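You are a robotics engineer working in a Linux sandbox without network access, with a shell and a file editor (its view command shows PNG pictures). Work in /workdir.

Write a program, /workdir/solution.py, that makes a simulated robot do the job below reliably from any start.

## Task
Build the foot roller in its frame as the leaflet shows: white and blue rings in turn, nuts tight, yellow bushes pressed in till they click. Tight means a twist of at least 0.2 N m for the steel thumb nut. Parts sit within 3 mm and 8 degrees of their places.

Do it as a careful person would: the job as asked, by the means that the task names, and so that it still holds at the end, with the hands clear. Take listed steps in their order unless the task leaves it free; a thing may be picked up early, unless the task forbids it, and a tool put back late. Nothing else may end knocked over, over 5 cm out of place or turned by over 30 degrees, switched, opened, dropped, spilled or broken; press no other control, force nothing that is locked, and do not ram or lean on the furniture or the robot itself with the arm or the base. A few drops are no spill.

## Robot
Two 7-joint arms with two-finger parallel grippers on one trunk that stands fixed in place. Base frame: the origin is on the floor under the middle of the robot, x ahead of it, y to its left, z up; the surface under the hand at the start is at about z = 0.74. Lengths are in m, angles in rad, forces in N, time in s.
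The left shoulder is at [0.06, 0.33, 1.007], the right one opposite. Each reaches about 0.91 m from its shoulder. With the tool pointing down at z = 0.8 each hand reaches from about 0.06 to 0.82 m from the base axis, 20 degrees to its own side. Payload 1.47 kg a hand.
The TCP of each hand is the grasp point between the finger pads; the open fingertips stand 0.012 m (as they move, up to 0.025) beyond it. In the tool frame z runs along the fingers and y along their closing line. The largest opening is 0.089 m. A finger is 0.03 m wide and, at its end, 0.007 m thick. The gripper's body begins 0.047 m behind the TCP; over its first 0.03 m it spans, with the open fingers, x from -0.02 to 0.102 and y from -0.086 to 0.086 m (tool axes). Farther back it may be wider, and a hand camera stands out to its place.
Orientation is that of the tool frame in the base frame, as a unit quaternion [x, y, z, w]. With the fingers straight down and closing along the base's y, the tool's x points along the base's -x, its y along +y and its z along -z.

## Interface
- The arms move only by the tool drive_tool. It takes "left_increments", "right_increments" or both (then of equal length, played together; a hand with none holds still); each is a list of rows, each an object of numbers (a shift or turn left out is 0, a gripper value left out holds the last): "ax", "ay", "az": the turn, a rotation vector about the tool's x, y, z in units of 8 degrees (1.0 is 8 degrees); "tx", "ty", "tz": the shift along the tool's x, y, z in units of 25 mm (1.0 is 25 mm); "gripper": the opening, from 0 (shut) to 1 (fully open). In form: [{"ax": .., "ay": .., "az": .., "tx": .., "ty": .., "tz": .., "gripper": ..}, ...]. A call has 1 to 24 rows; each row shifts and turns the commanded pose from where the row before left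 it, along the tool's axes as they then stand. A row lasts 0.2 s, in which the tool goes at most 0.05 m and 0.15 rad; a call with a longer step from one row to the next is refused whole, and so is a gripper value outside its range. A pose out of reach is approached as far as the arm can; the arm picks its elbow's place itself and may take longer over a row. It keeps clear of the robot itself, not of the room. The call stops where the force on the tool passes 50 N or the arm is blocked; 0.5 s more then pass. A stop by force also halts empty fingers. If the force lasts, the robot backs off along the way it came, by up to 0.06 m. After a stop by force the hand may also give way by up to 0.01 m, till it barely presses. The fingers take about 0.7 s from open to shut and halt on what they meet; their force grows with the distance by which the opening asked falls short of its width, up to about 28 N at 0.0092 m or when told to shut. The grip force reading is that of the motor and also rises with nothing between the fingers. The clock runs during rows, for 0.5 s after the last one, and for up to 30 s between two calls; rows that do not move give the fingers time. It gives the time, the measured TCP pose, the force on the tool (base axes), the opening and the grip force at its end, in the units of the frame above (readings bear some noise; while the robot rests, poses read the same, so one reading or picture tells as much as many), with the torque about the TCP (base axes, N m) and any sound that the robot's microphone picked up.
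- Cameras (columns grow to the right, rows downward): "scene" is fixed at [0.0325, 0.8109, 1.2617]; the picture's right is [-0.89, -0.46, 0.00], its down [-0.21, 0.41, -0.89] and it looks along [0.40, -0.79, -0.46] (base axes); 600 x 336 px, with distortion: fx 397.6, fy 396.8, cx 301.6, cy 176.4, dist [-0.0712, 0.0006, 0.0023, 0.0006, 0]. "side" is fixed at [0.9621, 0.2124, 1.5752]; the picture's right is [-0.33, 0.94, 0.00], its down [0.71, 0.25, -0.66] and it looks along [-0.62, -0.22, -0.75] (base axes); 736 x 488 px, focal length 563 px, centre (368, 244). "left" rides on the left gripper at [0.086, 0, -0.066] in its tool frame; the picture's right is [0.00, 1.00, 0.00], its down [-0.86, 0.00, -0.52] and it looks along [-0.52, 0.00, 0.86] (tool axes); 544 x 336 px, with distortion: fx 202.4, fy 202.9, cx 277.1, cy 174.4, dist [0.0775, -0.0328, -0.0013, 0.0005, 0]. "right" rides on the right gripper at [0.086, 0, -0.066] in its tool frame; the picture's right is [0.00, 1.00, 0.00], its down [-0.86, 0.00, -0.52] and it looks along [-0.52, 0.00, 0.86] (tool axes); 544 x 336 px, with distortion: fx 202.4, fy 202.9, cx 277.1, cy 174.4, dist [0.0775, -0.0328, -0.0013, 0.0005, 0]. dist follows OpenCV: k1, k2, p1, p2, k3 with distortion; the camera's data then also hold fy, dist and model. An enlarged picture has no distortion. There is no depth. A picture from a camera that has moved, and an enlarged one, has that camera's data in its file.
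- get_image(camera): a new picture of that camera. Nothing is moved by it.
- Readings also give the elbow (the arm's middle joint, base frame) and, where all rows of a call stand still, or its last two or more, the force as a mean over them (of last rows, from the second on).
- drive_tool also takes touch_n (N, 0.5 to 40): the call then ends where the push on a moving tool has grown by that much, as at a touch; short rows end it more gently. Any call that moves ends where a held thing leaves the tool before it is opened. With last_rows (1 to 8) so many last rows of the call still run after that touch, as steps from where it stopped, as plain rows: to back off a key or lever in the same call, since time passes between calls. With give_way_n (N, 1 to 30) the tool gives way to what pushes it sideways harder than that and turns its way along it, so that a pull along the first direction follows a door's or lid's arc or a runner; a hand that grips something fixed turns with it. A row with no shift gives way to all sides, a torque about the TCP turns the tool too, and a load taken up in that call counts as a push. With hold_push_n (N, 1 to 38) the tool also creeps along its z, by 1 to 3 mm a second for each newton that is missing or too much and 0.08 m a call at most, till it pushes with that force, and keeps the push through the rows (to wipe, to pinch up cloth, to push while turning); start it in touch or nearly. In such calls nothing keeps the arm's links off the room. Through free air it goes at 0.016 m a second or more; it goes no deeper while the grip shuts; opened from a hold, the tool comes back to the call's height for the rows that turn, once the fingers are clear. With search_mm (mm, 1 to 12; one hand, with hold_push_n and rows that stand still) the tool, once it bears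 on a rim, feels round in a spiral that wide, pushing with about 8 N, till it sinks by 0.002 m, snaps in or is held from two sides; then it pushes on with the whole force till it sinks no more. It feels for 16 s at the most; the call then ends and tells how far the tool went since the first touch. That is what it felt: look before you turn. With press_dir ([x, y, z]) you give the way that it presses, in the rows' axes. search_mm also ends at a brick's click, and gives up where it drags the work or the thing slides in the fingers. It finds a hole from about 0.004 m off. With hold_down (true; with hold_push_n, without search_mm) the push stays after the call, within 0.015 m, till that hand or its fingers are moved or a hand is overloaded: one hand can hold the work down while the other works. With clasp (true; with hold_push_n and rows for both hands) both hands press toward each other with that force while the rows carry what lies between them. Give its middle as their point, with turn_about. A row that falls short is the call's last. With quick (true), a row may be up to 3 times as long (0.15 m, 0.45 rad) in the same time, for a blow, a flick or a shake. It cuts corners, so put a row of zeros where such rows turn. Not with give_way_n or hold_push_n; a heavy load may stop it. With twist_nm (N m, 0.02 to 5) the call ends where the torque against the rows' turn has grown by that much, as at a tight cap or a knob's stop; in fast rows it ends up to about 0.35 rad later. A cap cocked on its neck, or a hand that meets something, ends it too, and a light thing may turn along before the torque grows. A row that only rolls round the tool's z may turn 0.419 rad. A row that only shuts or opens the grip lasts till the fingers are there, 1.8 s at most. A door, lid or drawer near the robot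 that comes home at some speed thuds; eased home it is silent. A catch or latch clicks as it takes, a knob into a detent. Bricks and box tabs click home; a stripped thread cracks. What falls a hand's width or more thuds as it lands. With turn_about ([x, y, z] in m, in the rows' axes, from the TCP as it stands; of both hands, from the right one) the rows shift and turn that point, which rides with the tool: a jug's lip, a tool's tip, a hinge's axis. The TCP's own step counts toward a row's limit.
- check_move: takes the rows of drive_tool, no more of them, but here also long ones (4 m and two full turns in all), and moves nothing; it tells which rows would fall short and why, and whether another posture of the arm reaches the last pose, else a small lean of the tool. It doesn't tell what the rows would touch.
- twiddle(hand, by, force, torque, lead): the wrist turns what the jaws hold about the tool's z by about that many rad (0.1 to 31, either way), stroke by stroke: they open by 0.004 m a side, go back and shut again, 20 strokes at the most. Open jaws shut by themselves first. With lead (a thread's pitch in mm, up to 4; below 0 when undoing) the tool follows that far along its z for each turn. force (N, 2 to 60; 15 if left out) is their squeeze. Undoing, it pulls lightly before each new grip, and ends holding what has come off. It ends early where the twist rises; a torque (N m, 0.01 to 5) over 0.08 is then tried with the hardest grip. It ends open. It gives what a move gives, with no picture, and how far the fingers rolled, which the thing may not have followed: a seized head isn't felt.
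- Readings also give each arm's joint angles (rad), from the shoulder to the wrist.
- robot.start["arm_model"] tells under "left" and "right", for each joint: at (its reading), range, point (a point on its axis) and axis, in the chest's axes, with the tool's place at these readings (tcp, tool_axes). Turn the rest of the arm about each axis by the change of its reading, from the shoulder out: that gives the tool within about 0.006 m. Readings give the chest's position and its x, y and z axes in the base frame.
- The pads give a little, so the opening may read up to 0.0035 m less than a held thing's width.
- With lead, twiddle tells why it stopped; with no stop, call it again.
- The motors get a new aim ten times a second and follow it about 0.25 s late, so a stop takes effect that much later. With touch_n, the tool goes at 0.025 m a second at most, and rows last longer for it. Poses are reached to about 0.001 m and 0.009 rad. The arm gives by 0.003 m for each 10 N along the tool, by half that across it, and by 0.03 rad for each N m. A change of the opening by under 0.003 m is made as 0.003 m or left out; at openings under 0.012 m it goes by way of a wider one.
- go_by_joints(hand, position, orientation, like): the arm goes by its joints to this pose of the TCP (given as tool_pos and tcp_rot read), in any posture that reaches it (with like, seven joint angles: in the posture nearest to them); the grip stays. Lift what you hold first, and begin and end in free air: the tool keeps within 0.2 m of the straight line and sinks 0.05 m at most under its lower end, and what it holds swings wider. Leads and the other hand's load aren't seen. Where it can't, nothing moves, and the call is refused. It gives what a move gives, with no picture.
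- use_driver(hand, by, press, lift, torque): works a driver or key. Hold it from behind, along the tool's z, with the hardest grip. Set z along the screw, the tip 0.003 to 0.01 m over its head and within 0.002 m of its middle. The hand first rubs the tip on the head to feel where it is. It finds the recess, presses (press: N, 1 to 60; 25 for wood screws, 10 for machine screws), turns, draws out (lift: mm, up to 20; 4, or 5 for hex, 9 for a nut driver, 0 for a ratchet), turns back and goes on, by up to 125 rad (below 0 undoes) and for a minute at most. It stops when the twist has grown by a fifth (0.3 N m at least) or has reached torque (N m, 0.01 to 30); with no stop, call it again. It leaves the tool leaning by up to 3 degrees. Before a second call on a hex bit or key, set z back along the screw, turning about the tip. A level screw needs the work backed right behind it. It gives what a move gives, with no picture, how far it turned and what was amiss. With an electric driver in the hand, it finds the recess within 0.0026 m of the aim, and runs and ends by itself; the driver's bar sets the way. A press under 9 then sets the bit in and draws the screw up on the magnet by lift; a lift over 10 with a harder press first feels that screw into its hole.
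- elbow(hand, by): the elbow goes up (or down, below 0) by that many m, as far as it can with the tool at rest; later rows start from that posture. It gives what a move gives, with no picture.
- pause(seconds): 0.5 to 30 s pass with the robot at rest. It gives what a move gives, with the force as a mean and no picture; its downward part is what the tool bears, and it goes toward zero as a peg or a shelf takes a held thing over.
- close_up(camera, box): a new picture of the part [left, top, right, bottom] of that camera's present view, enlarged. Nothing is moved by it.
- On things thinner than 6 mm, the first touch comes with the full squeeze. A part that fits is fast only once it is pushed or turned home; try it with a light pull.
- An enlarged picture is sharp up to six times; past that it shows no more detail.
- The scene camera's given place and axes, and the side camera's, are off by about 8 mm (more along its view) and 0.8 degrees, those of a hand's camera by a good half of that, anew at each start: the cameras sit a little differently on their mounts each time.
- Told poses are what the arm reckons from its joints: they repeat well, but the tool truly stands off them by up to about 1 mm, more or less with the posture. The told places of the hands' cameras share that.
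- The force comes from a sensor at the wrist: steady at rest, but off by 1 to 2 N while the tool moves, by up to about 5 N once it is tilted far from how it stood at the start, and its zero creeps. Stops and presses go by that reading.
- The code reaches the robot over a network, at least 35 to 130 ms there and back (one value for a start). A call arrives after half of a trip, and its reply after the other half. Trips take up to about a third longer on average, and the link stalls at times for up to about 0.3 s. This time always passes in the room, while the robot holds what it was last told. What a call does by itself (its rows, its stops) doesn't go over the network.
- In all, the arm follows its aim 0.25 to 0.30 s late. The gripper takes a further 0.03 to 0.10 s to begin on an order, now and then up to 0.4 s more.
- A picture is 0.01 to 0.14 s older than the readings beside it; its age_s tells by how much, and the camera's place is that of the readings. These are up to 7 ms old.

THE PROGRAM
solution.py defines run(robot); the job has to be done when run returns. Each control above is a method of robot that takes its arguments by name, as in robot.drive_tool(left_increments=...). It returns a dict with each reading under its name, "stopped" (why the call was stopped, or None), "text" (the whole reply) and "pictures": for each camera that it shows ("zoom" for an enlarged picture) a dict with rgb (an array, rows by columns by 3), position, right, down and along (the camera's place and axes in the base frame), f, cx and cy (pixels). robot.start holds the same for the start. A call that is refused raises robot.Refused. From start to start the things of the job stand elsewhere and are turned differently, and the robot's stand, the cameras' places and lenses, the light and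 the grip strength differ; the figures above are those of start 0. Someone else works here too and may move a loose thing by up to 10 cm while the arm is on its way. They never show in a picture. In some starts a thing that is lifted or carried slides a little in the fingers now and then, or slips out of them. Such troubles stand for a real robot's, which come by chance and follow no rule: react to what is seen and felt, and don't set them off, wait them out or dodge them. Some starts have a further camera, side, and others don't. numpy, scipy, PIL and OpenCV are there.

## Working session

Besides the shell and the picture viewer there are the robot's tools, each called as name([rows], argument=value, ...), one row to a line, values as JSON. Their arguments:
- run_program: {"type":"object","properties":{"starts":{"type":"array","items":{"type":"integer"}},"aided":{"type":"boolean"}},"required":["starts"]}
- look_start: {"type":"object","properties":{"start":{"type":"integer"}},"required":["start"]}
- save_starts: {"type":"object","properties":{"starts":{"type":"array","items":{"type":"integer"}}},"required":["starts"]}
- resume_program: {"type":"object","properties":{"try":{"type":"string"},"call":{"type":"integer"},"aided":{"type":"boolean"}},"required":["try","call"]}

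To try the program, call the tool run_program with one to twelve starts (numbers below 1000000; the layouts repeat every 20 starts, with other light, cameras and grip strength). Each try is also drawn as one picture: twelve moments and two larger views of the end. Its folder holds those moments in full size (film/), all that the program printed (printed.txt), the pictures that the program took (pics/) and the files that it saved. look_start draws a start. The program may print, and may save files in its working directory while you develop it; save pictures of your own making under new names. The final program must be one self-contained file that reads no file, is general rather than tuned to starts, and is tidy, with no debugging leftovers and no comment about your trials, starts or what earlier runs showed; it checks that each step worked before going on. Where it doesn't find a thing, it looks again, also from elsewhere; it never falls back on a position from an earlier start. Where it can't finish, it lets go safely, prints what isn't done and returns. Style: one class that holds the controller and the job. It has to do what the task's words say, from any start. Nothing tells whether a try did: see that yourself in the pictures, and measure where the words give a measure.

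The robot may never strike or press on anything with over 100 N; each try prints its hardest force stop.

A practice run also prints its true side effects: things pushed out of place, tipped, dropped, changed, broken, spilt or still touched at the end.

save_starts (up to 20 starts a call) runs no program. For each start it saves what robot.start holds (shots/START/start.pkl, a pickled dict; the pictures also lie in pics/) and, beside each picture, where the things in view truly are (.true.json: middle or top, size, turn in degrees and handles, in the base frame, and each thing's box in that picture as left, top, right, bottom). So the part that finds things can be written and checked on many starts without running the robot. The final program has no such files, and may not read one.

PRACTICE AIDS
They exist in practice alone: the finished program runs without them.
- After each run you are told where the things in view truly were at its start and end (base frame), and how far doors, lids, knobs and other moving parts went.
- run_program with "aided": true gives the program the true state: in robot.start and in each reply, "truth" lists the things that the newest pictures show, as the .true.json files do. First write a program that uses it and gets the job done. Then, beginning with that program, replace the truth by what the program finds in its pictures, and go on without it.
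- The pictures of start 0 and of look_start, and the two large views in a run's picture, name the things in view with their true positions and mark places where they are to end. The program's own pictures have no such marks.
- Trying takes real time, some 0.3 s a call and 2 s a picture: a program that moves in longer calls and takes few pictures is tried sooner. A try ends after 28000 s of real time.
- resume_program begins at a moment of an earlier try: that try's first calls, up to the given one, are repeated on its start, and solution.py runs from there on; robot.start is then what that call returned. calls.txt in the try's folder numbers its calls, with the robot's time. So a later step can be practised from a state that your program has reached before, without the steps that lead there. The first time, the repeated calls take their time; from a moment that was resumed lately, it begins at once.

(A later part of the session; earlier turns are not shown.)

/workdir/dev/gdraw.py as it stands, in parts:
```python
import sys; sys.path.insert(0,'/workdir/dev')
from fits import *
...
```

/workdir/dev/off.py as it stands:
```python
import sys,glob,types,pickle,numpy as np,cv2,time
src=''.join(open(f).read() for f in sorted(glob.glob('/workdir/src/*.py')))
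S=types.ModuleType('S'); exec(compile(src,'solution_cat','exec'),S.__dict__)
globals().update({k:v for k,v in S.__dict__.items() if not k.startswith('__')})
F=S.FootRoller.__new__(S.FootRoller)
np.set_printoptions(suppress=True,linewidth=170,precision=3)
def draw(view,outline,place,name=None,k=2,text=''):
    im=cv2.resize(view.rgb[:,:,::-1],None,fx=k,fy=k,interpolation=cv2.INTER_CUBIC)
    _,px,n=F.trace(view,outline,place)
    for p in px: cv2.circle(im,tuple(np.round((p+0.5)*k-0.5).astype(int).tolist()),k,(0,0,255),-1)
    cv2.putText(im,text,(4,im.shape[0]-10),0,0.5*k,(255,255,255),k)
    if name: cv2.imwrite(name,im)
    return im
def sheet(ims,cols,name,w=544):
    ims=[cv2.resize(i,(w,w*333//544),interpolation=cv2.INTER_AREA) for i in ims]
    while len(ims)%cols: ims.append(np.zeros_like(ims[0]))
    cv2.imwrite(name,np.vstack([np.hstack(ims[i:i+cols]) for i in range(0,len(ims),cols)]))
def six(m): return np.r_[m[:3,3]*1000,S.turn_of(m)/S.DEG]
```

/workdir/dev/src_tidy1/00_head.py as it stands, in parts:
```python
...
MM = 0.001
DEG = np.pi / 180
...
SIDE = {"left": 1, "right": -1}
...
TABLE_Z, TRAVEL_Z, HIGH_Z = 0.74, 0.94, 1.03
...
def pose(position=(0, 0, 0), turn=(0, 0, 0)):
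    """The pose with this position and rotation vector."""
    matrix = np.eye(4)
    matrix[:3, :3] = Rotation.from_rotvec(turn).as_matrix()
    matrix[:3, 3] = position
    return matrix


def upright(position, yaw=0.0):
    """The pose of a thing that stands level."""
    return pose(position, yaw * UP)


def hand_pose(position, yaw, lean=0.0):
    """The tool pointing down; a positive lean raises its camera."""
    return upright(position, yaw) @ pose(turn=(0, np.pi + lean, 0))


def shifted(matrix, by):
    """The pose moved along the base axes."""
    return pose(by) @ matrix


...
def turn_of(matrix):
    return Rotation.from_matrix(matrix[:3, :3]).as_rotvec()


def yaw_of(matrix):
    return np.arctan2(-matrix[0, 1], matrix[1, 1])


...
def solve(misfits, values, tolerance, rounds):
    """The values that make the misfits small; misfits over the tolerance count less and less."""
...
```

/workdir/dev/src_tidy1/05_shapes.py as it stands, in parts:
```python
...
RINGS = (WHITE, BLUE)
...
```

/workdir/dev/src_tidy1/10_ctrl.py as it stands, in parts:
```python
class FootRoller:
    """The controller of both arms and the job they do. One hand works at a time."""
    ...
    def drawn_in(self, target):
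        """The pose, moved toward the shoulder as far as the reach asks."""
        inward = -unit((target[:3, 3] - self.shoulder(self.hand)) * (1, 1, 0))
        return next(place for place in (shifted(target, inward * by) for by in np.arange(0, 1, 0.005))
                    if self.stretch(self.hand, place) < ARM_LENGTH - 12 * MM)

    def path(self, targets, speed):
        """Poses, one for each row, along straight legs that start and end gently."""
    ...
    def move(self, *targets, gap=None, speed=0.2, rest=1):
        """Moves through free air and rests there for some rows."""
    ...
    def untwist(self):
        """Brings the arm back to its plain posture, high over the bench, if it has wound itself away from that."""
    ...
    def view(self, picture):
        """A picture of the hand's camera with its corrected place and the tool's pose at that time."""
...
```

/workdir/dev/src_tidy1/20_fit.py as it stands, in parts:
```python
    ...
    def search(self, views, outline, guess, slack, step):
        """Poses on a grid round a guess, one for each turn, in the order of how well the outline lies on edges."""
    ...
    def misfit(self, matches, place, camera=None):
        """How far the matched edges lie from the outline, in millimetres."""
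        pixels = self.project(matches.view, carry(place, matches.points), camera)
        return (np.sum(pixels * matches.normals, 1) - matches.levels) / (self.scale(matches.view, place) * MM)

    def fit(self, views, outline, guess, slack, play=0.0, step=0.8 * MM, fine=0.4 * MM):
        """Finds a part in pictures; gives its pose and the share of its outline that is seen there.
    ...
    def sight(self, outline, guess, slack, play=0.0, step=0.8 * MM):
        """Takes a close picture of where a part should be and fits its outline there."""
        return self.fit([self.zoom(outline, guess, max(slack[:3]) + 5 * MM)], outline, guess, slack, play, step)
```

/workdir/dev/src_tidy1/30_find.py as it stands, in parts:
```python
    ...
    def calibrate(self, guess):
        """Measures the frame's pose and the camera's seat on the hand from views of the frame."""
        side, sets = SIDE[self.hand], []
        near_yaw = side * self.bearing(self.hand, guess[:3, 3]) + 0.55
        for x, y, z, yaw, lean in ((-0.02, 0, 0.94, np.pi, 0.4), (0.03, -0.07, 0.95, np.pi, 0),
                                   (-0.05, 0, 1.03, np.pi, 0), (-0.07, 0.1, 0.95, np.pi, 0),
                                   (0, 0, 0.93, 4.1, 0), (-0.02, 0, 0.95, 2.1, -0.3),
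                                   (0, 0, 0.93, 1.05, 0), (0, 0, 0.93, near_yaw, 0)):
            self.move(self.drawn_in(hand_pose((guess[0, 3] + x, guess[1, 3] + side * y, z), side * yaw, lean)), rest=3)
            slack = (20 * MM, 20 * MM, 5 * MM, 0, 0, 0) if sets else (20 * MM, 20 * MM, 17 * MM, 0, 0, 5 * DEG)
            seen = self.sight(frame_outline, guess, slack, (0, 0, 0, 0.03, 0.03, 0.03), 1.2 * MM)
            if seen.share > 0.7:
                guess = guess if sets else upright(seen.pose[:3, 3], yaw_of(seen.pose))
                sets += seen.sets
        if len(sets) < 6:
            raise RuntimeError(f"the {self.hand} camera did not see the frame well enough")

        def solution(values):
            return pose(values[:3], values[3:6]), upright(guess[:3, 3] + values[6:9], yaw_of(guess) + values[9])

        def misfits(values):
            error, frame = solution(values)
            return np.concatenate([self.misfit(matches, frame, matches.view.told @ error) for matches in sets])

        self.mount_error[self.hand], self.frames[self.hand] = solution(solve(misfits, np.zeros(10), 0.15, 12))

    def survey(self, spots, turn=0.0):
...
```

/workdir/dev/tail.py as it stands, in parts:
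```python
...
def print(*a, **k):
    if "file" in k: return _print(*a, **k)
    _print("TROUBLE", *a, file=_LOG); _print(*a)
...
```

```bash
cd /workdir; cat src/60_job.py; sed -n '/def check_held/,$p' src/50_handle.py
```

```text
    # ------------------------------------------------------------------ putting parts in

    def height_over(self, seat):
        """How far the held part stands over its seat."""
        return (self.tool() @ self.held.pose)[2, 3] - seat[2, 3]

    def tool_for(self, seat, height=0.0):
        """The tool's pose that holds the part at a height over its seat."""
        return shifted(seat, height * UP) @ np.linalg.inv(self.held.pose)

    def entry(self, kind, seat):
        """The height over its seat at which a part stands just clear of what it goes onto."""
        if kind is SHAFT:
            return 60 * MM
        return self.frame[2, 3] + STUD_TOP + 5 * MM + kind.height - seat[2, 3]

    def line_up(self, seat):
        """Brings the held part over its seat, allowing for how it lies in the fingers."""
        height = self.entry(self.held.kind, seat)
        self.bring(self.tool_for(seat, height))
        for _ in range(3):
            self.check_held()
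            miss = np.linalg.inv(self.aim) @ self.tool_for(seat, height)
            self.move(self.tool_for(seat, height), rest=2)
            if np.linalg.norm(miss[:3, 3]) < 4 * MM and np.linalg.norm(turn_of(miss)) < 2 * DEG:
                return

    def lower(self, seat, spare):
        """Lowers the held part to within spare of its seat; on a rim it feels for the way in."""
        self.feel(self.tool_for(seat, -3 * MM), 10)
        if self.height_over(seat) > spare:
            self.play([self.aim] * 2, hold_push_n=10, search_mm=4)
        if self.height_over(seat) > spare:
            raise RuntimeError(f"the {self.held.kind.name} did not go in")

    def set_down(self, seat):
        """Lowers a shaft or the plate onto its seat and lets go."""
        self.lower(seat, 4 * MM)
        self.let_go()

    def thread_ring(self, seat):
        """Takes a ring down over the shaft's hexagon, turning it if it catches, as far as the palm allows."""
        kind = self.held.kind
        for turn in (0, 12, -12, 24, -24):
            turned = seat @ upright((0, 0, 0), turn * DEG)
            if turn:
                self.move(self.tool_for(turned, self.height_over(seat) + 5 * MM))
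            self.feel(self.raised(self.tool_for(turned, -2 * MM), self.frame[2, 3] + STUD_TOP + 4 * MM - PALM), 6)
            if seat[2, 3] + self.height_over(seat) - kind.height < self.frame[2, 3] + HEX_TOP - 8 * MM:
                return self.let_go()
        raise RuntimeError(f"the {kind.name} did not go onto the shaft")

    def screw_nut(self, seat):
        """Runs a nut down its stud till the twist at the wrist tells that it is tight."""
        self.lower(seat, 9 * MM)
        for _ in range(5):
            self.state = self.robot.twiddle(hand=self.hand, by=31, force=15, torque=NUT_TWIST, lead=NUT_PITCH / MM)
            self.aim, stopped = self.tool(), self.state["stopped"] or ""
            if stopped or self.height_over(seat) < -2.5 * MM:
                break
        self.let_go()
        told = re.search(r"([\d.]+) N m", stopped)
        twist = NUT_TWIST if "torque asked" in stopped else float(told[1]) if told else 0.0
        if twist < LEAST_TWIST:
            raise RuntimeError(f"the thumb nut did not come tight: {stopped or 'it turns freely'}")

    def press_bush(self, seat):
        """Sets a bush into the plate, then presses on its flange with the fingertips till it clicks."""
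        self.lower(seat, 7 * MM)
        self.let_go(20 * MM, 0)
        on_flange = seat @ hand_pose((0, 0, fingertip(PRESS_GAP)), 0)
        self.move(shifted(on_flange, 14 * MM * UP), gap=PRESS_GAP, speed=0.05, rest=3)
        self.feel(on_flange, 4)
        pressed_in = sum(part.kind is BUSH for part in self.fitted)
        for force in PRESS_FORCES:
            self.play([self.aim] * 10, hold_push_n=force)
            if self.clicks > pressed_in:
                break
        self.move(shifted(on_flange, 70 * MM * UP), gap=BUSH.width + SPARE_GAP, rest=2)
        if self.clicks <= pressed_in:
            raise RuntimeError("the yellow bush did not click")

    def seat(self, part):
        """A part's seat, turned to suit the working hand."""
        return self.seat_turn(self.hand, part.kind, self.frame @ part.pose)

    def on_spindle(self, part):
        """The pose of a part that is seen on its seat or caught above it, or None."""
        kind = part.kind
        if self.seat(part) is None:
            self.use(OTHER[self.hand])
        seat = self.seat(part)
        over = self.raised(shifted(seat @ self.grip_pose(kind), 60 * MM * UP))
        if distance(over, self.aim) > 5 * MM or not -15 * MM < self.aim[2, 3] - over[2, 3] < 30 * MM:
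            self.travel(over, kind.width + SPARE_GAP, rest=2)
        if kind is SHAFT:
            foot = shifted(seat, -COLLAR_FOOT * UP)
            seen = self.sight(standing_shaft_outline, foot, (MM, MM, MM, 0.04, 0.04, 0), step=0.5 * MM)
            return seat if seen.share > 0.55 else None
        spin = 0 if kind is BUSH else 2 * DEG if kind is PLATE else kind.period / 2
        caught = (self.entry(kind, seat) - 5 * MM) / 2
        for height, slack in ((0, 2 * MM), (caught, caught)):
            seen = self.sight(kind.outline, shifted(seat, height * UP), (2 * MM, 2 * MM, slack, 0, 0, spin),
                              (0, 0, 0, 0.01, 0.01, 0), MM)
            if seen.share > (0.38 if kind in RINGS else 0.5):
                return seen.pose
        return None

    def sits(self, found, part):
        """Whether a part that was found on its spindle is down on its seat."""
        return found is not None and abs(found[2, 3] - (self.frame @ part.pose)[2, 3]) < 3 * MM

    def attempt(self, part):
        """Takes a part from wherever it is now to its seat, and checks that it is there."""
        kind = part.kind
        found = self.on_spindle(part) if self.astray else None
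        if found is None:
            if self.astray and kind is PLATE:
                self.rescue_plate()
            elif self.astray and kind is not SHAFT:
                self.rescue(kind)
            if self.held is None:
                self.fetch(kind, part.pose)
            self.line_up(self.seat(part))
        elif kind in (NUT, BUSH) or not self.sits(found, part):
            self.close_on(kind, found)
        if self.held is not None:
            put_in = {WHITE.name: self.thread_ring, BLUE.name: self.thread_ring,
                      NUT.name: self.screw_nut, BUSH.name: self.press_bush}.get(kind.name, self.set_down)
            put_in(self.seat(part))
            found = self.on_spindle(part)
        if not self.sits(found, part):
            raise RuntimeError(f"the {kind.name} is not on its seat")
        self.astray = None
        self.fitted.append(part)

    def back_off(self):
        """Lifts the hand clear after a mishap. An empty one looks round; a grip that keeps failing is given up."""
        self.aim = self.tool()
        if self.held:
            self.held.chances -= 1
            self.play(self.path([shifted(self.aim, 40 * MM * UP)], 0.1))
        self.untwist()
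        if self.held is None:
            self.move(self.raised(self.aim))
            self.grip(FULL_GAP)
            if self.hand in self.frames:
                self.look_round()
        elif self.held.chances < 0:
            self.put_down(self.hand)

    def persist(self, step, *arguments):
        """Does a step of the job; after a mishap it backs off and goes on from how things stand then."""
        for tries in range(1, TRIES + 1):
            try:
                if tries > 1:
                    self.back_off()
                return step(*arguments)
            except (RuntimeError, self.robot.Refused) as trouble:
                if tries == TRIES:
                    raise
                print(f"Trying again: {trouble}.")

    # ------------------------------------------------------------------ the job

    def prepare(self):
        """Finds the frame, calibrates both hands' cameras on it, and finds the parts and the shafts' stand."""
        for hand in ("right", "left"):
            if hand not in self.frames:
                self.use(hand)
                self.calibrate(self.frames["right"] if self.frames else self.find_frame())
                self.survey(SURVEY)
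        self.note_shafts()

    def withdraw(self):
        """Puts down what the hand still holds and takes it clear of the work."""
        if self.held:
            self.put_down(self.hand)
        self.park()

    def build(self):
        """Does the whole job, or as much of it as can be done in order, and tells what is left."""
        parts = leaflet()
        try:
            self.persist(self.prepare)
            for part in parts:
                self.persist(self.attempt, part)
        except Exception as trouble:  # whatever ends the work, the hand still has to let go and withdraw
            left = ", ".join(part.kind.name for part in parts[len(self.fitted):])
            print(f"Stopped because {trouble}. Not done: {left}.")
        try:
            self.persist(self.withdraw)
        except (RuntimeError, self.robot.Refused) as trouble:
            print(f"The {self.hand} hand is not clear of the work: {trouble}.")


def run(robot):
    FootRoller(robot).build()
    def check_held(self):
        """Measures how the part lies in the fingers now: as it was, slid along them, or slid and tipped."""
        kind = self.held.kind
        if abs(self.reading("finger_gap") - kind.width) > 6 * MM:
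            self.lose_hold()
        spin, slide = (0 if kind in (BUSH, SHAFT) else 0.05), (45 if kind is SHAFT else 14) * MM
        roll = 0.06 if kind is WHITE else 0.01
        view = self.zoom(kind.outline, self.tool() @ self.held.pose, 9 * MM)
        best = None
        for slack, tip in (((2 * MM, MM, 2 * MM, 0, 0, 0), 0.01), ((3 * MM, MM, slide, 0, 0, 0), 0.02),
                           ((10 * MM, MM, slide, 0, 0.2, 0), 0.05)):
            seen = self.fit([view], kind.outline, view.tool @ self.held.pose, slack, (0, 0, 0, roll, tip, spin), MM)
            if best is None or seen.share > best.share + 0.05:
                best = seen
            if best.share > 0.68:
                break
        if best.share < 0.5:
            raise RuntimeError(f"the {kind.name} does not lie in the fingers as it should")
        self.held.pose = np.linalg.inv(view.tool) @ best.pose

    def let_go(self, lift=0.06, height=TRAVEL_Z):
        """Opens the fingers a little and lifts the hand off the part."""
        self.grip(self.held.kind.width + SPARE_GAP)
        self.note_astray(self.tool())
        self.move(self.raised(shifted(self.tool(), lift * UP), height), rest=2)

    def bring(self, target):
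        """Carries the part low over the bench as near to a high pose as there is bare mat, then up and over."""
        points = self.obstacles()
        spots, clear = self.bare_spots(points)
        to_go = np.hypot(*(spots - target[:3, 3])[:, :2].T)
        costs = to_go + 0.2 * np.linalg.norm(spots - self.aim[:3, 3], axis=1) - 1.5 * np.minimum(clear, 0.03)
        for spot in [spots[index] for index in np.argsort(costs) if to_go[index] < distance(self.aim, target)][:60]:
            low = shifted(target, np.array([*spot[:2], self.aim[2, 3]]) - target[:3, 3])
            if self.held.kind is not SHAFT and self.way_is_free(low, points):
                self.move(low, rest=0)
                break
        self.travel(target, rest=2)

    def leave_at(self, place):
        """Brings the held part over a pose on the bench, lowers it till it bears and lets go."""
        target = place @ np.linalg.inv(self.held.pose)
        over = shifted(target, 35 * MM * UP)
        if self.way_is_free(over, self.obstacles()):
            self.move(over)
        else:
            self.travel(over)
        self.feel(shifted(target, -3 * MM * UP), 3)
        self.let_go()

    def put_down(self, hand):
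        """Puts a shaft back into its stand, and any other part on the mat where a hand can take it."""
        kind = self.held.kind
        place = self.held.source if kind is SHAFT else self.free_place(hand)
        self.leave_at(place)
        self.things.append(SimpleNamespace(kind=kind, pose=place, score=0.8))
        return place

    def fetch(self, kind, place):
        """Gets a part into a hand that can bring it to its place in the frame, by way of the mat if need be."""
        near, seat = self.frame, self.frame @ place
        if kind is SHAFT:
            self.use("left" if place[1, 3] > 0 else "right")
        for _ in range(3):
            thing = self.locate_shaft(seat) if kind is SHAFT else self.locate(kind, near)
            plan = self.plan_grip(thing, seat)
            if plan is not None:
                self.take(thing, plan)
                if plan.direct:
                    self.held.chances = 1
                    return
                hands = [hand for hand in (self.hand, OTHER[self.hand]) if self.seat_turn(hand, kind, seat) is not None]
                near = self.put_down((hands or [self.hand])[0])
            elif kind is PLATE:
                near = self.settle_plate(thing.pose)
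            elif kind is not SHAFT:
                near = self.stand_up(kind, thing.pose @ pose(-kind.waist * UP))
        raise RuntimeError(f"the {kind.name} could not be gripped upright")
```

```bash
cd /workdir; cat dev/fits.py | head -30; cat > dev/cal3.py <<'E'
import sys,pickle,glob,types,os
import numpy as np, cv2
src=''.join(open(f).read() for f in sorted(glob.glob('/workdir/src/*.py')))
exec(src)
def six(m): return np.round(np.r_[m[:3,3]*1000, turn_of(m)/DEG],2).tolist()
def load(run,n):
    d=pickle.load(open(f'{run}/fit{n:03d}.pkl','rb')); v=d['view']; v['rgb']=cv2.imdecode(v['rgb'],1); d['view']=SimpleNamespace(**v); return d
job=FootRoller.__new__(FootRoller)
def cal(sets,guess):
    def solution(values):
        return pose(values[:3], values[3:6]), upright(guess[:3, 3] + values[6:9], yaw_of(guess) + values[9])
    def misfits(values):
        error, frame = solution(values)
        return np.concatenate([job.misfit(m, frame, m.view.told @ error) for m in sets])
    v=solve(misfits,np.zeros(10),0.15,12)
    return solution(v)
for run in sys.argv[1:]:
  for first in (1,9):
    ds=[load(run,n) for n in range(first,first+8)]
    if any(d['who']!='calibrate' for d in ds): continue
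    sets=[]
    for d in ds:
        sets+=job.fit([d['view']],frame_outline,d['guess'],*d['args']).sets
    guess=ds[-1]['guess']
    err,frame=cal(sets,guess)
    print(run,first,six(err),six(frame))
    for i,m in enumerate(sets):
        cam=m.view.told@err
        r=job.misfit(m,frame,cam)
        v=solve(lambda v: job.misfit(m,shifted(frame,v),cam),np.zeros(3),0.15,6)
        e2,f2=cal(sets[:i]+sets[i+1:],guess)
        print('  ',i,len(r),'rms %.2f'%np.sqrt(np.mean(r**2)),'shift',np.round(v*1000,1),'without:',six(e2)[:6],six(f2)[:3])
E
python3 dev/cal3.py runs/042_start129 runs/036_start9 runs/039_start114
```

```text
from off import *
def loadfit(run,n):
    f=pickle.load(open(sorted(glob.glob(f'runs/{run}*/fit{n:03d}.pkl'),key=len)[0],'rb')); v=f['view']; v['rgb']=cv2.imdecode(v['rgb'],1); f['view']=SimpleNamespace(**v)
    f['views']=[f['view']]+[unpack(x) for x in f.get('views',[])]; return f
def unpack(v): return SimpleNamespace(**dict(v,rgb=cv2.imdecode(v['rgb'],1)))
KINDS={k.name:k for k in (SHAFT,WHITE,BLUE,PLATE,NUT,BUSH)}
def outl(f): return getattr(S,f['outline'],None) or KINDS[f['outline'][:-8]].solid
if __name__=='__main__':
    run=sys.argv[1]; ims=[]; redo='redo' in sys.argv
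    for n in [int(a) for a in sys.argv[2:] if a.isdigit()]:
        f=loadfit(run,n); o=outl(f)
        if redo:
            r=F.fit(f['views'],o,f['guess'],*f['args'],**f['kw']); f['pose']=r.pose; f['share']=r.share; print(n,round(r.share,2),six(np.linalg.inv(f['guess'])@r.pose))
        im=draw(f['view'],o,f['pose'])[::-1,::-1].copy(); cv2.putText(im,f"{n} {f['who']} {f['share']:.2f}",(5,40),0,1.2,(0,255,255),2); ims.append(im)
    sheet(ims,min(3,len(ims)),'dev/t1.png')
runs/042_start129 1 [2.84, 1.67, -6.27, 0.17, -0.59, -0.05] [454.44, -100.61, 755.11, 0.0, 0.0, -0.06]
   0 151 rms 0.08 shift [-0.   0.1 -0.3] without: [2.65, 1.42, -6.0, 0.15, -0.56, -0.03] [454.43, -100.65, 754.79]
   1 174 rms 0.06 shift [-0.1 -0.  -0.1] without: [2.76, 1.6, -6.3, 0.16, -0.58, -0.04] [454.46, -100.61, 755.0]
   2 142 rms 0.04 shift [-0.1  0.  -0.4] without: [2.98, 1.36, -6.28, 0.11, -0.62, -0.07] [454.44, -100.61, 755.07]
   3 171 rms 0.07 shift [-0.1  0.2 -0.4] without: [2.67, 1.75, -6.22, 0.19, -0.55, -0.07] [454.45, -100.62, 755.09]
   4 169 rms 0.15 shift [-0.  -0.  -0.5] without: [2.95, 1.54, -6.33, 0.14, -0.62, -0.06] [454.44, -100.56, 755.17]
   5 170 rms 0.10 shift [0.1 0.1 0.3] without: [2.74, 1.65, -6.42, 0.15, -0.57, -0.05] [454.43, -100.62, 755.25]
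   6 170 rms 0.18 shift [ 0.1 -0.2 -0. ] without: [2.92, 1.85, -6.31, 0.19, -0.62, -0.06] [454.42, -100.55, 755.2]
   7 172 rms 0.13 shift [ 0.1  0.1 -0.4] without: [2.97, 1.61, -6.17, 0.18, -0.6, -0.05] [454.5, -100.68, 754.99]
runs/042_start129 9 [5.22, 2.48, 3.96, 0.09, -0.05, 0.06] [455.84, -102.15, 755.76, 0.0, 0.0, -0.33]
   0 145 rms 0.13 shift [-0.2 -0.1 -0.5] without: [4.9, 3.45, 3.42, 0.2, 0.05, -0.03] [455.94, -102.13, 756.68]
   1 176 rms 0.43 shift [ 0.2  0.5 -0.4] without: [5.61, 2.14, 3.79, 0.02, -0.17, 0.15] [455.77, -102.19, 755.65]
   2 140 rms 0.09 shift [-0.  -0.1 -0.1] without: [3.99, 1.15, 3.85, -0.21, 0.21, 0.2] [455.82, -102.15, 755.72]
   3 169 rms 0.21 shift [ 0.2  0.1 -0.2] without: [4.66, 2.34, 3.84, 0.05, 0.13, -0.13] [455.84, -102.17, 756.06]
   4 171 rms 0.18 shift [-0.1  0.   0.4] without: [5.15, 2.89, 4.08, 0.18, -0.03, 0.04] [455.92, -102.1, 755.66]
   5 169 rms 0.19 shift [-0.3  0.1 -0.3] without: [5.38, 2.6, 4.44, 0.16, -0.08, 0.06] [455.93, -102.14, 755.3]
   6 165 rms 0.09 shift [-0.  -0.1  0.1] without: [5.27, 2.41, 3.99, 0.08, -0.06, 0.05] [455.86, -102.13, 755.72]
   7 170 rms 0.09 shift [0.  0.  0.2] without: [5.41, 2.48, 3.92, 0.07, -0.09, 0.06] [455.78, -102.15, 755.79]
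runs/036_start9 1 [0.04, -0.94, -5.03, 0.06, 0.48, -0.3] [454.09, -99.0, 755.04, 0.0, 0.0, 0.11]
   0 144 rms 0.11 shift [-0.  -0.1 -0.3] without: [0.11, -1.0, -5.0, 0.05, 0.48, -0.32] [454.09, -98.98, 754.98]
   1 176 rms 0.06 shift [-0.2 -0.1 -0.3] without: [0.03, -0.99, -5.05, 0.05, 0.48, -0.3] [454.09, -99.0, 754.99]
   2 141 rms 0.05 shift [-0.   0.  -0.2] without: [0.18, -1.01, -5.04, 0.05, 0.45, -0.31] [454.09, -99.0, 755.03]
   3 169 rms 0.10 shift [ 0.1 -0.1  0.1] without: [0.31, -1.13, -5.15, 0.02, 0.41, -0.25] [454.07, -98.99, 755.01]
   4 167 rms 0.07 shift [-0.1  0.1 -0.2] without: [-0.05, -0.89, -5.0, 0.07, 0.5, -0.29] [454.08, -99.02, 755.02]
   5 168 rms 0.11 shift [-0.2 -0.1 -0.5] without: [-0.23, -0.96, -5.08, 0.05, 0.54, -0.3] [454.1, -99.02, 755.09]
   6 171 rms 0.09 shift [-0.1 -0.1 -0.2] without: [-0.01, -0.88, -5.03, 0.07, 0.49, -0.29] [454.11, -98.98, 755.04]
   7 172 rms 0.09 shift [ 0.2  0.1 -0.3] without: [0.0, -0.89, -4.99, 0.06, 0.5, -0.3] [454.05, -99.04, 755.03]
runs/036_start9 9 [3.63, -5.48, 1.0, 0.46, 0.32, -0.42] [455.5, -100.57, 752.84, 0.0, 0.0, -0.1]
   0 154 rms 0.16 shift [ 0.  -0.2  0.4] without: [3.7, -5.3, 0.89, 0.47, 0.32, -0.45] [455.51, -100.53, 753.01]
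   1 175 rms 0.08 shift [0.1 0.  0.2] without: [3.75, -5.66, 0.94, 0.42, 0.29, -0.39] [455.48, -100.59, 752.76]
   2 139 rms 0.06 shift [ 0.1 -0.   0.5] without: [3.52, -5.53, 1.0, 0.45, 0.34, -0.4] [455.5, -100.57, 752.83]
   3 167 rms 0.09 shift [-0.1  0.1  0.1] without: [3.9, -5.2, 1.14, 0.5, 0.25, -0.38] [455.51, -100.56, 753.01]
   4 170 rms 0.15 shift [0.1 0.2 0.3] without: [3.58, -5.63, 0.95, 0.43, 0.33, -0.4] [455.49, -100.6, 752.85]
   5 171 rms 0.14 shift [ 0.1 -0.1  0.4] without: [3.32, -5.41, 1.15, 0.48, 0.39, -0.42] [455.5, -100.59, 752.71]
   6 170 rms 0.13 shift [-0.1 -0.1  0.3] without: [3.68, -5.5, 1.01, 0.46, 0.31, -0.42] [455.52, -100.56, 752.81]
   7 171 rms 0.09 shift [-0.  -0.   0.1] without: [3.64, -5.46, 1.04, 0.46, 0.31, -0.42] [455.49, -100.53, 752.81]
runs/039_start114 1 [-0.15, -2.0, 6.48, -0.19, -0.24, 0.81] [505.27, -99.93, 755.24, 0.0, 0.0, -0.02]
   0 151 rms 0.05 shift [-0.1  0.  -0.3] without: [-0.13, -1.91, 6.42, -0.18, -0.24, 0.82] [505.27, -99.92, 755.34]
   1 175 rms 0.04 shift [0.1 0.1 0.2] without: [-0.17, -2.04, 6.47, -0.2, -0.23, 0.81] [505.26, -99.93, 755.22]
   2 140 rms 0.04 shift [-0.   0.  -0.2] without: [-0.11, -1.85, 6.49, -0.16, -0.25, 0.81] [505.27, -99.93, 755.26]
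   3 170 rms 0.07 shift [-0.1  0.1 -0.2] without: [-0.37, -1.9, 6.56, -0.17, -0.18, 0.79] [505.28, -99.94, 755.26]
   4 168 rms 0.09 shift [ 0.1 -0.1  0.5] without: [-0.25, -2.11, 6.46, -0.22, -0.22, 0.82] [505.25, -99.93, 755.22]
   5 169 rms 0.15 shift [ 0.1 -0.1  0. ] without: [0.17, -1.97, 6.54, -0.18, -0.31, 0.82] [505.26, -99.91, 755.19]
   6 168 rms 0.11 shift [-0.1 -0.  -0.1] without: [-0.22, -2.01, 6.49, -0.18, -0.23, 0.82] [505.3, -99.93, 755.21]
   7 170 rms 0.06 shift [-0.1  0.   0.2] without: [-0.16, -2.01, 6.49, -0.19, -0.23, 0.81] [505.27, -99.93, 755.22]
runs/039_start114 9 [5.25, -2.32, -6.54, 0.67, 0.03, 0.45] [504.04, -98.97, 752.28, 0.0, 0.0, 0.0]
   0 153 rms 0.19 shift [0.1 0.3 0.3] without: [5.17, -2.46, -6.5, 0.65, 0.04, 0.49] [504.03, -99.0, 752.17]
   1 175 rms 0.10 shift [ 0.1 -0.2  0.2] without: [5.03, -1.99, -6.41, 0.73, 0.09, 0.41] [504.06, -98.92, 752.49]
   2 138 rms 0.05 shift [0.  0.  0.4] without: [5.38, -2.06, -6.53, 0.72, 0.01, 0.44] [504.04, -98.96, 752.31]
   3 169 rms 0.10 shift [ 0.1  0.  -0.1] without: [5.04, -2.54, -6.62, 0.63, 0.09, 0.39] [504.03, -98.97, 752.28]
   4 170 rms 0.09 shift [-0.1 -0.1 -0.2] without: [5.14, -2.1, -6.5, 0.71, 0.05, 0.45] [504.07, -98.96, 752.28]
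   5 171 rms 0.12 shift [-0.  -0.2  0.4] without: [5.68, -2.39, -6.66, 0.64, -0.05, 0.45] [504.04, -98.94, 752.36]
   6 170 rms 0.08 shift [-0.2 -0.2  0.7] without: [5.25, -2.39, -6.56, 0.65, 0.03, 0.45] [504.04, -98.97, 752.24]
   7 172 rms 0.07 shift [0.1 0.  0. ] without: [5.31, -2.29, -6.57, 0.66, 0.02, 0.45] [504.0, -98.97, 752.32]
```

```bash
cd /workdir; sed -n 53,86p runs/042_start129/log.txt | cut -c1-250; cat runs/041_start132/printed.txt; grep -n "def frame_outline" -A28 solution.py; grep -n "untwist" solution.py
```

```text
ADD 0 shaft 30 call 51
  #52 drive l t115 r16  p[325.7, -68.6, 940.1] F[-0.2, 0.6, 0.3] M[-0.1, -0.04, -0.01] g89.0 q[0.7, 0.1, 0.3, 2.1, -0.0, 1.0, -0.6] 
 fit17 locate_shaft shaft 0.92 d[2.8, 0.1, -1.6, 0.0, 0.0, 0.0] at[325.9, -66.2, 881.4]
 plan left yaw90 lean0 room30 direct True
  #54 drive l t116 r4  p[326.0, -65.5, 928.9] F[0.1, 0.3, 0.2] M[-0.05, 0.01, -0.01] g24.3 q[0.7, 0.1, 0.3, 2.1, -0.0, 1.0, -0.6] 
 fit18 close_on shaft 0.95 d[0.0, -0.1, -0.2, 0.0, 0.0, 0.0] at[326.0, -66.2, 881.2]
  #56 drive l t118 r1  p[325.6, -65.9, 912.0] F[-0.2, 0.4, -0.3] M[-0.07, -0.03, -0.01] g24.3 q[0.7, 0.1, 0.3, 2.1, -0.0, 1.0, -0.6] 
  #57 drive l t121 r16 {'touch_n': 6} p[325.8, -66.0, 856.2] F[0.1, 0.2, -0.1] M[-0.04, 0.02, 0.0] g24.3 q[0.7, 0.2, 0.3, 2.2, -0.1, 0.8, -0.5] 
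  #58 drive l t122 r1  p[325.7, -66.1, 856.3] F[0.0, 0.2, 0.0] M[-0.04, 0.0, 0.0] g12.2 q[0.7, 0.2, 0.3, 2.2, -0.1, 0.8, -0.5] 
  #59 drive l t124 r6  p[325.7, -65.9, 891.9] F[0.0, 0.3, -1.2] M[-0.05, 0.01, -0.01] g8.0 q[0.7, 0.1, 0.3, 2.1, -0.0, 0.9, -0.6] 
  #60 drive l t126 r13  p[329.4, -66.3, 940.1] F[-0.3, 0.6, -0.1] M[-0.1, -0.05, 0.0] g0.0 q[0.7, 0.1, 0.3, 2.1, -0.0, 1.0, -0.6] stopped in row 5 (left hand): the held thing left the tool; the commanded pose is now the measured one
TROUBLE Trying again: the shaft has slipped out of the fingers.
  #61 drive l t126 r2  p[329.4, -66.4, 940.2] F[-0.4, 0.5, 0.0] M[-0.08, -0.06, 0.0] g0.0 q[0.7, 0.1, 0.3, 2.0, -0.0, 1.0, -0.6] 
  #62 drive l t128 r1  p[329.4, -66.4, 940.1] F[-0.3, 0.5, 0.0] M[-0.09, -0.05, 0.0] g89.0 q[0.7, 0.1, 0.3, 2.0, -0.0, 1.0, -0.6] 
 things bl98(290,-358) bl97(506,-516) bl98(620,-416) th98(436,-476) bl89(388,-368) bl94(506,-304) ye95(258,-300) ye96(348,-242) th98(428,-280) to92(350,244) wh98(562,314) wh98(648,162) sh200(326,-139) sh200(326,-66) wh97(314,104) wh98(438,70) wh95(55
  #64 drive l t131 r8  p[455.9, -72.4, 939.6] F[-0.1, 0.3, -0.1] M[-0.06, -0.01, -0.01] g23.7 q[0.6, 0.3, 0.3, 1.7, -0.1, 1.1, -0.7] 
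 fit19 on_spindle standing_shaft 0.51 d[-1.2, 0.1, 0.8, -0.7, 1.7, 0.0] at[455.9, -73.4, 770.4]
  #66 drive l t134 r9  p[326.4, -65.6, 940.0] F[0.0, 0.3, -0.1] M[-0.05, -0.01, -0.01] g88.3 q[0.6, 0.1, 0.3, 2.1, -0.0, 1.0, -0.6] 
 fit20 locate_shaft shaft 0.92 d[0.5, 0.3, -0.2, 0.0, 0.0, 0.0] at[325.7, -65.7, 880.9]
 plan left yaw90 lean0 room30 direct True
  #68 drive l t136 r4  p[325.2, -66.2, 927.8] F[0.1, 0.7, 0.4] M[-0.12, 0.02, -0.01] g24.0 q[0.6, 0.1, 0.3, 2.1, -0.0, 1.0, -0.6] 
 fit21 close_on shaft 0.95 d[-0.4, -0.2, 0.1, 0.0, 0.0, 0.0] at[325.9, -66.1, 881.0]
  #70 drive l t137 r1  p[326.6, -65.9, 911.7] F[0.1, 0.2, -0.3] M[-0.04, 0.01, 0.0] g24.0 q[0.6, 0.1, 0.3, 2.1, -0.0, 1.0, -0.6] 
  #71 drive l t141 r16 {'touch_n': 6} p[326.4, -66.4, 855.6] F[-0.3, 0.6, 0.1] M[-0.1, -0.04, 0.0] g24.0 q[0.7, 0.2, 0.3, 2.2, -0.1, 0.8, -0.5] 
  #72 drive l t142 r1  p[326.3, -66.5, 855.6] F[-0.6, 0.4, 0.2] M[-0.13, -0.01, -0.01] g12.5 q[0.7, 0.2, 0.3, 2.2, -0.1, 0.8, -0.5] 
  #73 drive l t144 r6  p[325.7, -65.9, 890.8] F[0.2, 0.5, -1.5] M[-0.08, 0.04, -0.01] g12.5 q[0.6, 0.1, 0.3, 2.1, -0.1, 0.9, -0.6] 
  #74 drive l t147 r13  p[456.0, -72.5, 928.0] F[-0.3, 0.4, -0.7] M[-0.08, -0.04, 0.0] g12.5 q[0.6, 0.4, 0.3, 1.7, -0.1, 1.1, -0.7] 
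 fit22 check_held shaft 0.86 d[-0.3, -0.5, 0.9, 0.2, -0.2, 0.0] at[456.4, -72.8, 954.0]
  #76 drive l t148 r3  p[455.8, -72.2, 926.8] F[-0.1, 0.2, -1.0] M[-0.04, -0.01, 0.0] g12.5 q[0.6, 0.4, 0.3, 1.7, -0.1, 1.1, -0.7] 
  #77 drive l t152 r18 {'touch_n': 10} p[455.8, -71.4, 864.8] F[0.3, 0.8, -1.1] M[0.0, 0.02, -0.01] g12.2 q[0.6, 0.4, 0.3, 1.8, -0.1, 0.9, -0.7] 
  #78 drive l t154 r1  p[455.9, -71.7, 864.9] F[0.1, 0.3, 0.3] M[-0.05, 0.02, 0.0] g24.3 q[0.6, 0.4, 0.3, 1.8, -0.1, 0.9, -0.7] 
  #79 drive l t156 r6  p[456.0, -72.5, 940.2] F[0.1, 0.4, -0.4] M[-0.06, 0.01, -0.01] g24.3 q[0.5, 0.3, 0.3, 1.7, -0.1, 1.1, -0.7] 
 fit23 on_spindle standing_shaft 0.82 d[0.4, 0.0, -1.6, -0.0, -0.5, -0.0] at[456.0, -71.8, 768.0]
ADD 1 shaft -30 call 80
Trying again: the thumb nut did not come tight: it turns freely.
228:def frame_outline(eye):
229-    """The frame's label and white bushes; its origin is the middle of the lower plate's top."""
230-    edges = [rim(eye, rectangle(5.08 * MM, 15.08 * MM, (-19 * MM, 0)), 0, pieces=12)]
231-    for centre in ((0, -SHAFT_Y), (0, SHAFT_Y)):
232-        bush = circle(12.03 * MM, centre)
233-        edges += [rim(eye, bush, 0, (0, 1)), rim(eye, bush, 13.45 * MM, (0, -1)),
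234-                  flanks(eye, 12.03 * MM, 0, 13.45 * MM, centre),
235-                  rim(eye, circle(4.1 * MM, centre, 24), 12.35 * MM, (1, -1))]
236-    return np.vstack(edges)
237-
238-
239-def standing_shaft_outline(eye):
240-    """The shaft's outline with its origin under the collar, about which it can sway in the frame."""
241-    return shaft_outline(eye - COLLAR_FOOT * UP) + (0, 0, COLLAR_FOOT, 0, 0, 0)
242-
243-
244-def turned(bore, *discs):
245-    """The rough outline, from any side, of a part made of discs (radius, bottom, top; mm) on one axis."""
246-    bore, discs = bore * MM, np.array(discs) * MM
247-    circles = [(radius, z) for radius, *ends in discs for z in ends]
248-    circles += [(bore, discs[:, 1].min()), (bore, discs[:, 2].max())]
249-    rims = [[radius * x, radius * y, z, -y, x, 0]
250-            for radius, z in circles for x, y in circle(1, corners=24)[::2 if radius < 5 * MM else 1]]
251-
252-    def outline(eye):
253-        sides = [flanks(eye, radius, low, high, pieces=int((high - low) / (3 * MM))) for radius, low, high in discs]
254-        edges = np.vstack([rims] + sides)
255-        rays = edges[:, None, :3] + unit(eye - edges[:, :3])[:, None] * np.arange(1, 25, 1.5)[:, None] * MM
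256-        out, z = np.hypot(rays[..., :1], rays[..., 1:2]), rays[..., 2:]
507:    def untwist(self):
525:        self.untwist()
795:        self.untwist()
1301:        self.untwist()
1518:        self.untwist()
```

```bash
cd /workdir; python3 - <<'E'
import glob,re,collections
import numpy as np
d=collections.defaultdict(list)
for r in sorted(glob.glob('runs/02[5-9]*')+glob.glob('runs/0[34]*')):
    try: L=open(r+'/log.txt').read().splitlines()
    except: continue
    for i,l in enumerate(L):
        m=re.search(r'fit(\d+) on_spindle (\w+) ([\d.]+) d\[(.*?)\]',l)
        if m:
            d[m.group(2)].append((float(m.group(3)),r[5:],m.group(1),float(m.group(4).split(',')[2])))
for k,v in d.items():
    v.sort()
    s=np.array([x[0] for x in v])
    print(k,len(v),dict(zip(np.round(np.arange(0,1,.05),2).tolist(),np.histogram(s,np.arange(0,1.01,.05))[0].tolist())))
    lo,hi={'standing_shaft':(.4,.74),'white':(.28,.52),'blue':(.28,.52)}.get(k,(.38,.62))
    print('   ',[x for x in v if lo<x[0]<hi])
E
```

```text
bush 147 {0.0: 0, 0.05: 0, 0.1: 0, 0.15: 2, 0.2: 9, 0.25: 42, 0.3: 18, 0.35: 1, 0.4: 0, 0.45: 0, 0.5: 0, 0.55: 0, 0.6: 0, 0.65: 0, 0.7: 0, 0.75: 0, 0.8: 36, 0.85: 37, 0.9: 2, 0.95: 0}
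    [(0.39, '036_start11', '173', 0.4)]
standing_shaft 125 {0.0: 0, 0.05: 0, 0.1: 0, 0.15: 0, 0.2: 4, 0.25: 2, 0.3: 0, 0.35: 3, 0.4: 7, 0.45: 6, 0.5: 2, 0.55: 0, 0.6: 0, 0.65: 0, 0.7: 2, 0.75: 11, 0.8: 39, 0.85: 22, 0.9: 27, 0.95: 0}
    [(0.41, '028_start0', '37', 0.2), (0.41, '028_start3', '66', 0.1), (0.42, '028_start3', '55', 0.8), (0.43, '028_start0', '22', -0.4), (0.43, '028_start0', '28', 0.2), (0.44, '028_start1', '19', -0.0), (0.44, '028_start3', '19', 0.6), (0.45, '028_start2', '38', 0.3), (0.46, '028_start0', '48', 0.4), (0.46, '028_start3', '44', -0.1), (0.46, '028_start3', '77', 0.0), (0.47, '028_start0', '51', -0.4), (0.47, '028_start3', '38', 0.7), (0.51, '028_start0', '54', -0.0), (0.51, '042_start129', '19', 0.8), (0.71, '026_start50', '20', 0.5), (0.71, '030_start102', '20', 0.3)]
blue 322 {0.0: 0, 0.05: 2, 0.1: 39, 0.15: 28, 0.2: 7, 0.25: 0, 0.3: 0, 0.35: 0, 0.4: 0, 0.45: 3, 0.5: 1, 0.55: 1, 0.6: 2, 0.65: 77, 0.7: 94, 0.75: 61, 0.8: 7, 0.85: 0, 0.9: 0, 0.95: 0}
    [(0.46, '030_start107', '46', -0.0), (0.46, '039_start123', '28', 0.0), (0.49, '026_start45', '80', -0.8), (0.5, '039_start117', '49', -0.2)]
white 335 {0.0: 0, 0.05: 0, 0.1: 31, 0.15: 32, 0.2: 11, 0.25: 0, 0.3: 0, 0.35: 0, 0.4: 0, 0.45: 0, 0.5: 1, 0.55: 18, 0.6: 94, 0.65: 113, 0.7: 30, 0.75: 5, 0.8: 0, 0.85: 0, 0.9: 0, 0.95: 0}
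    []
plate 183 {0.0: 0, 0.05: 0, 0.1: 12, 0.15: 56, 0.2: 67, 0.25: 5, 0.3: 0, 0.35: 0, 0.4: 0, 0.45: 0, 0.5: 0, 0.55: 0, 0.6: 5, 0.65: 15, 0.7: 23, 0.75: 0, 0.8: 0, 0.85: 0, 0.9: 0, 0.95: 0}
    []
nut 161 {0.0: 0, 0.05: 1, 0.1: 16, 0.15: 34, 0.2: 34, 0.25: 3, 0.3: 0, 0.35: 0, 0.4: 0, 0.45: 0, 0.5: 0, 0.55: 0, 0.6: 0, 0.65: 0, 0.7: 0, 0.75: 11, 0.8: 16, 0.85: 9, 0.9: 35, 0.95: 2}
    []
```

```bash
cd /workdir; grep -n "twiddle" runs/041_start132/calls.txt; grep -h "twidd" runs/039_*/log.txt | cut -c1-330 | head -14; cp -r src dev/src_final_v1
python3 - <<'E'
import sys
sys.path.insert(0,'/workdir/dev'); from ed import *
sub('30_find.py','''        self.mount_error[self.hand], self.frames[self.hand] = solution(solve(misfits, np.zeros(10), 0.15, 12))
''','''        self.mount_error[self.hand], frame = solution(solve(misfits, np.zeros(10), 0.15, 12))
        self.frames[self.hand] = self.settle_frame(frame)

    def settle_frame(self, frame):
        """The frame's pose as the arm sees it in its plain posture: its own error changes as it winds away."""
        above = self.drawn_in(hand_pose((frame[0, 3] - 0.02, frame[1, 3], TRAVEL_Z), SIDE[self.hand] * np.pi))
        self.move(above, rest=0)
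        self.untwist()
        self.move(above, rest=3)
        seen = self.sight(frame_outline, frame, (3 * MM, 3 * MM, 5 * MM, 0, 0, 0))
        return seen.pose if seen.share > 0.7 else frame
''')
sub('60_job.py','return seat if seen.share > 0.55 else None','return seat if seen.share > 0.61 else None')
sub('60_job.py','(0.38 if kind in RINGS else 0.5)','(0.35 if kind in RINGS else 0.5)')
sub('60_job.py','abs(found[2, 3] - (self.frame @ part.pose)[2, 3]) < 3 * MM','found[2, 3] - (self.frame @ part.pose)[2, 3] < 3 * MM')
E
grep -n "TRAVEL_Z =\|HIGH_Z" src/00_head.py; sed -n '/def look_from_over/,/^$/p' src/30_find.py; dev/mk.sh
```

```text
294:294 619.8 s twiddle
295:295 680.0 s twiddle
296:296 748.0 s twiddle
309:309 802.5 s twiddle
327:327 893.9 s twiddle
328:328 954.0 s twiddle
329:329 991.0 s twiddle
  #294 twidd r t647 r0 {'hand': 'right', 'by': 31, 'force': 15, 'torque': 0.35, 'lead': 1.0} p[453.9, -24.0, 907.9] F[-0.1, 0.4, -0.1] M[-0.09, 0.0, -0.02] g41.4 q[0.6, 0.2, 0.1, 2.0, -0.0, 1.0, 2.8] fingers rolled: 19.373 | strokes: 7
  #295 twidd r t707 r0 {'hand': 'right', 'by': 31, 'force': 15, 'torque': 0.35, 'lead': 1.0} p[455.0, -24.2, 906.4] F[0.0, 0.5, -0.1] M[-0.09, 0.0, -0.01] g41.1 q[0.6, 0.2, 0.1, 2.0, -0.0, 1.0, 2.6] fingers rolled: 15.533 | strokes: 6
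  #296 twidd r t748 r0 {'hand': 'right', 'by': 31, 'force': 15, 'torque': 0.35, 'lead': 1.0} p[455.4, -23.8, 906.3] F[0.1, 0.3, -0.2] M[-0.06, 0.02, -0.01] g41.4 q[0.4, 0.2, 0.3, 2.0, -0.1, 1.0, 0.4] fingers rolled: 3.176 | strokes: 5 | stopped: the twist at the wrist rose to the torque asked for
  #314 twidd r t842 r0 {'hand': 'right', 'by': 31, 'force': 15, 'torque': 0.35, 'lead': 1.0} p[455.0, -175.6, 906.4] F[-0.3, 0.1, -0.2] M[-0.03, -0.04, 0.0] g41.1 q[0.1, -0.1, 0.3, 2.3, 0.0, 0.9, 2.6] fingers rolled: 19.548 | strokes: 7
  #315 twidd r t902 r0 {'hand': 'right', 'by': 31, 'force': 15, 'torque': 0.35, 'lead': 1.0} p[454.6, -176.1, 903.6] F[-0.1, 0.3, 0.0] M[-0.06, -0.02, -0.01] g41.1 q[0.1, -0.1, 0.3, 2.3, 0.0, 0.9, 2.6] fingers rolled: 15.708 | strokes: 6
  #316 twidd r t926 r0 {'hand': 'right', 'by': 31, 'force': 15, 'torque': 0.35, 'lead': 1.0} p[454.4, -175.8, 903.1] F[-0.2, 0.2, -0.3] M[-0.03, -0.04, -0.01] g41.1 q[0.1, -0.1, 0.2, 2.3, 0.0, 0.9, 1.5] fingers rolled: 2.321 | strokes: 3 | stopped: the twist at the wrist rose to the torque asked for
  #321 twidd r t678 r0 {'hand': 'right', 'by': 31, 'force': 15, 'torque': 0.35, 'lead': 1.0} p[555.5, 76.3, 908.8] F[0.2, -0.1, -0.1] M[0.05, 0.05, 0.0] g41.2 q[0.9, 0.7, -0.3, 1.3, 0.2, 1.2, 2.9] fingers rolled: 19.548 | strokes: 7
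  #322 twidd r t738 r0 {'hand': 'right', 'by': 31, 'force': 15, 'torque': 0.35, 'lead': 1.0} p[556.0, 76.3, 906.8] F[0.0, -0.1, 0.2] M[0.03, 0.01, -0.01] g41.2 q[0.9, 0.7, -0.3, 1.3, 0.2, 1.2, 2.8] fingers rolled: 15.708 | strokes: 6
  #323 twidd r t775 r0 {'hand': 'right', 'by': 31, 'force': 15, 'torque': 0.35, 'lead': 1.0} p[556.0, 76.0, 906.0] F[0.1, -0.1, 0.1] M[0.04, 0.04, -0.01] g41.7 q[0.6, 0.7, 0.1, 1.3, -0.1, 1.2, 0.7] fingers rolled: 3.91 | strokes: 4 | stopped: the twist at the wrist rose to the torque asked for
  #346 twidd r t881 r0 {'hand': 'right', 'by': 31, 'force': 15, 'torque': 0.35, 'lead': 1.0} p[554.5, -76.2, 908.7] F[0.1, 0.2, 0.2] M[-0.01, 0.04, -0.02] g41.2 q[0.7, 0.4, -0.3, 1.8, 0.1, 1.0, 3.1] fingers rolled: 20.071 | strokes: 7
  #347 twidd r t942 r0 {'hand': 'right', 'by': 31, 'force': 15, 'torque': 0.35, 'lead': 1.0} p[555.5, -76.2, 906.8] F[0.2, 0.0, -0.1] M[0.0, 0.05, -0.01] g41.2 q[0.6, 0.3, -0.2, 1.8, 0.1, 1.0, 2.7] fingers rolled: 15.359 | strokes: 6
  #348 twidd r t966 r0 {'hand': 'right', 'by': 31, 'force': 15, 'torque': 0.35, 'lead': 1.0} p[554.9, -75.4, 905.6] F[0.2, 0.1, 0.2] M[-0.01, 0.05, -0.02] g41.7 q[0.5, 0.3, -0.1, 1.8, 0.0, 1.0, 2.0] fingers rolled: 2.443 | strokes: 3 | stopped: the twist at the wrist rose to the torque asked for
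  #299 twidd r t630 r0 {'hand': 'right', 'by': 31, 'force': 15, 'torque': 0.35, 'lead': 1.0} p[504.8, -24.8, 908.1] F[1.0, -0.2, -1.2] M[0.03, 0.17, 0.01] g41.3 q[0.6, 0.3, 0.0, 1.9, -0.0, 1.0, 2.7] fingers rolled: 19.373 | strokes: 7
  #300 twidd r t690 r0 {'hand': 'right', 'by': 31, 'force': 15, 'torque': 0.35, 'lead': 1.0} p[504.5, -24.6, 905.9] F[1.0, -0.3, -0.8] M[0.05, 0.18, 0.02] g41.3 q[0.6, 0.3, -0.0, 1.9, 0.0, 1.0, 2.7] fingers rolled: 15.708 | strokes: 6
34:TABLE_Z, TRAVEL_Z, HIGH_Z = 0.74, 0.94, 1.03
    def look_from_over(self, point, height=TRAVEL_Z, lean=0.3, turn=0.0):
        """Puts the camera over a point, as nearly as the arm allows, and looks round."""
        self.untwist()
        bearing = self.bearing(self.hand, point)
        out = max(np.hypot(*(point - self.shoulder(self.hand))[:2]) - 0.06, 0.3)
        spot = self.shoulder(self.hand)[:2] + polygon(out, bearing)
        self.travel(self.drawn_in(hand_pose((*spot, height), bearing + np.pi + turn, lean)), gap=FULL_GAP)
        return self.look_round()

1686 solution.py
```

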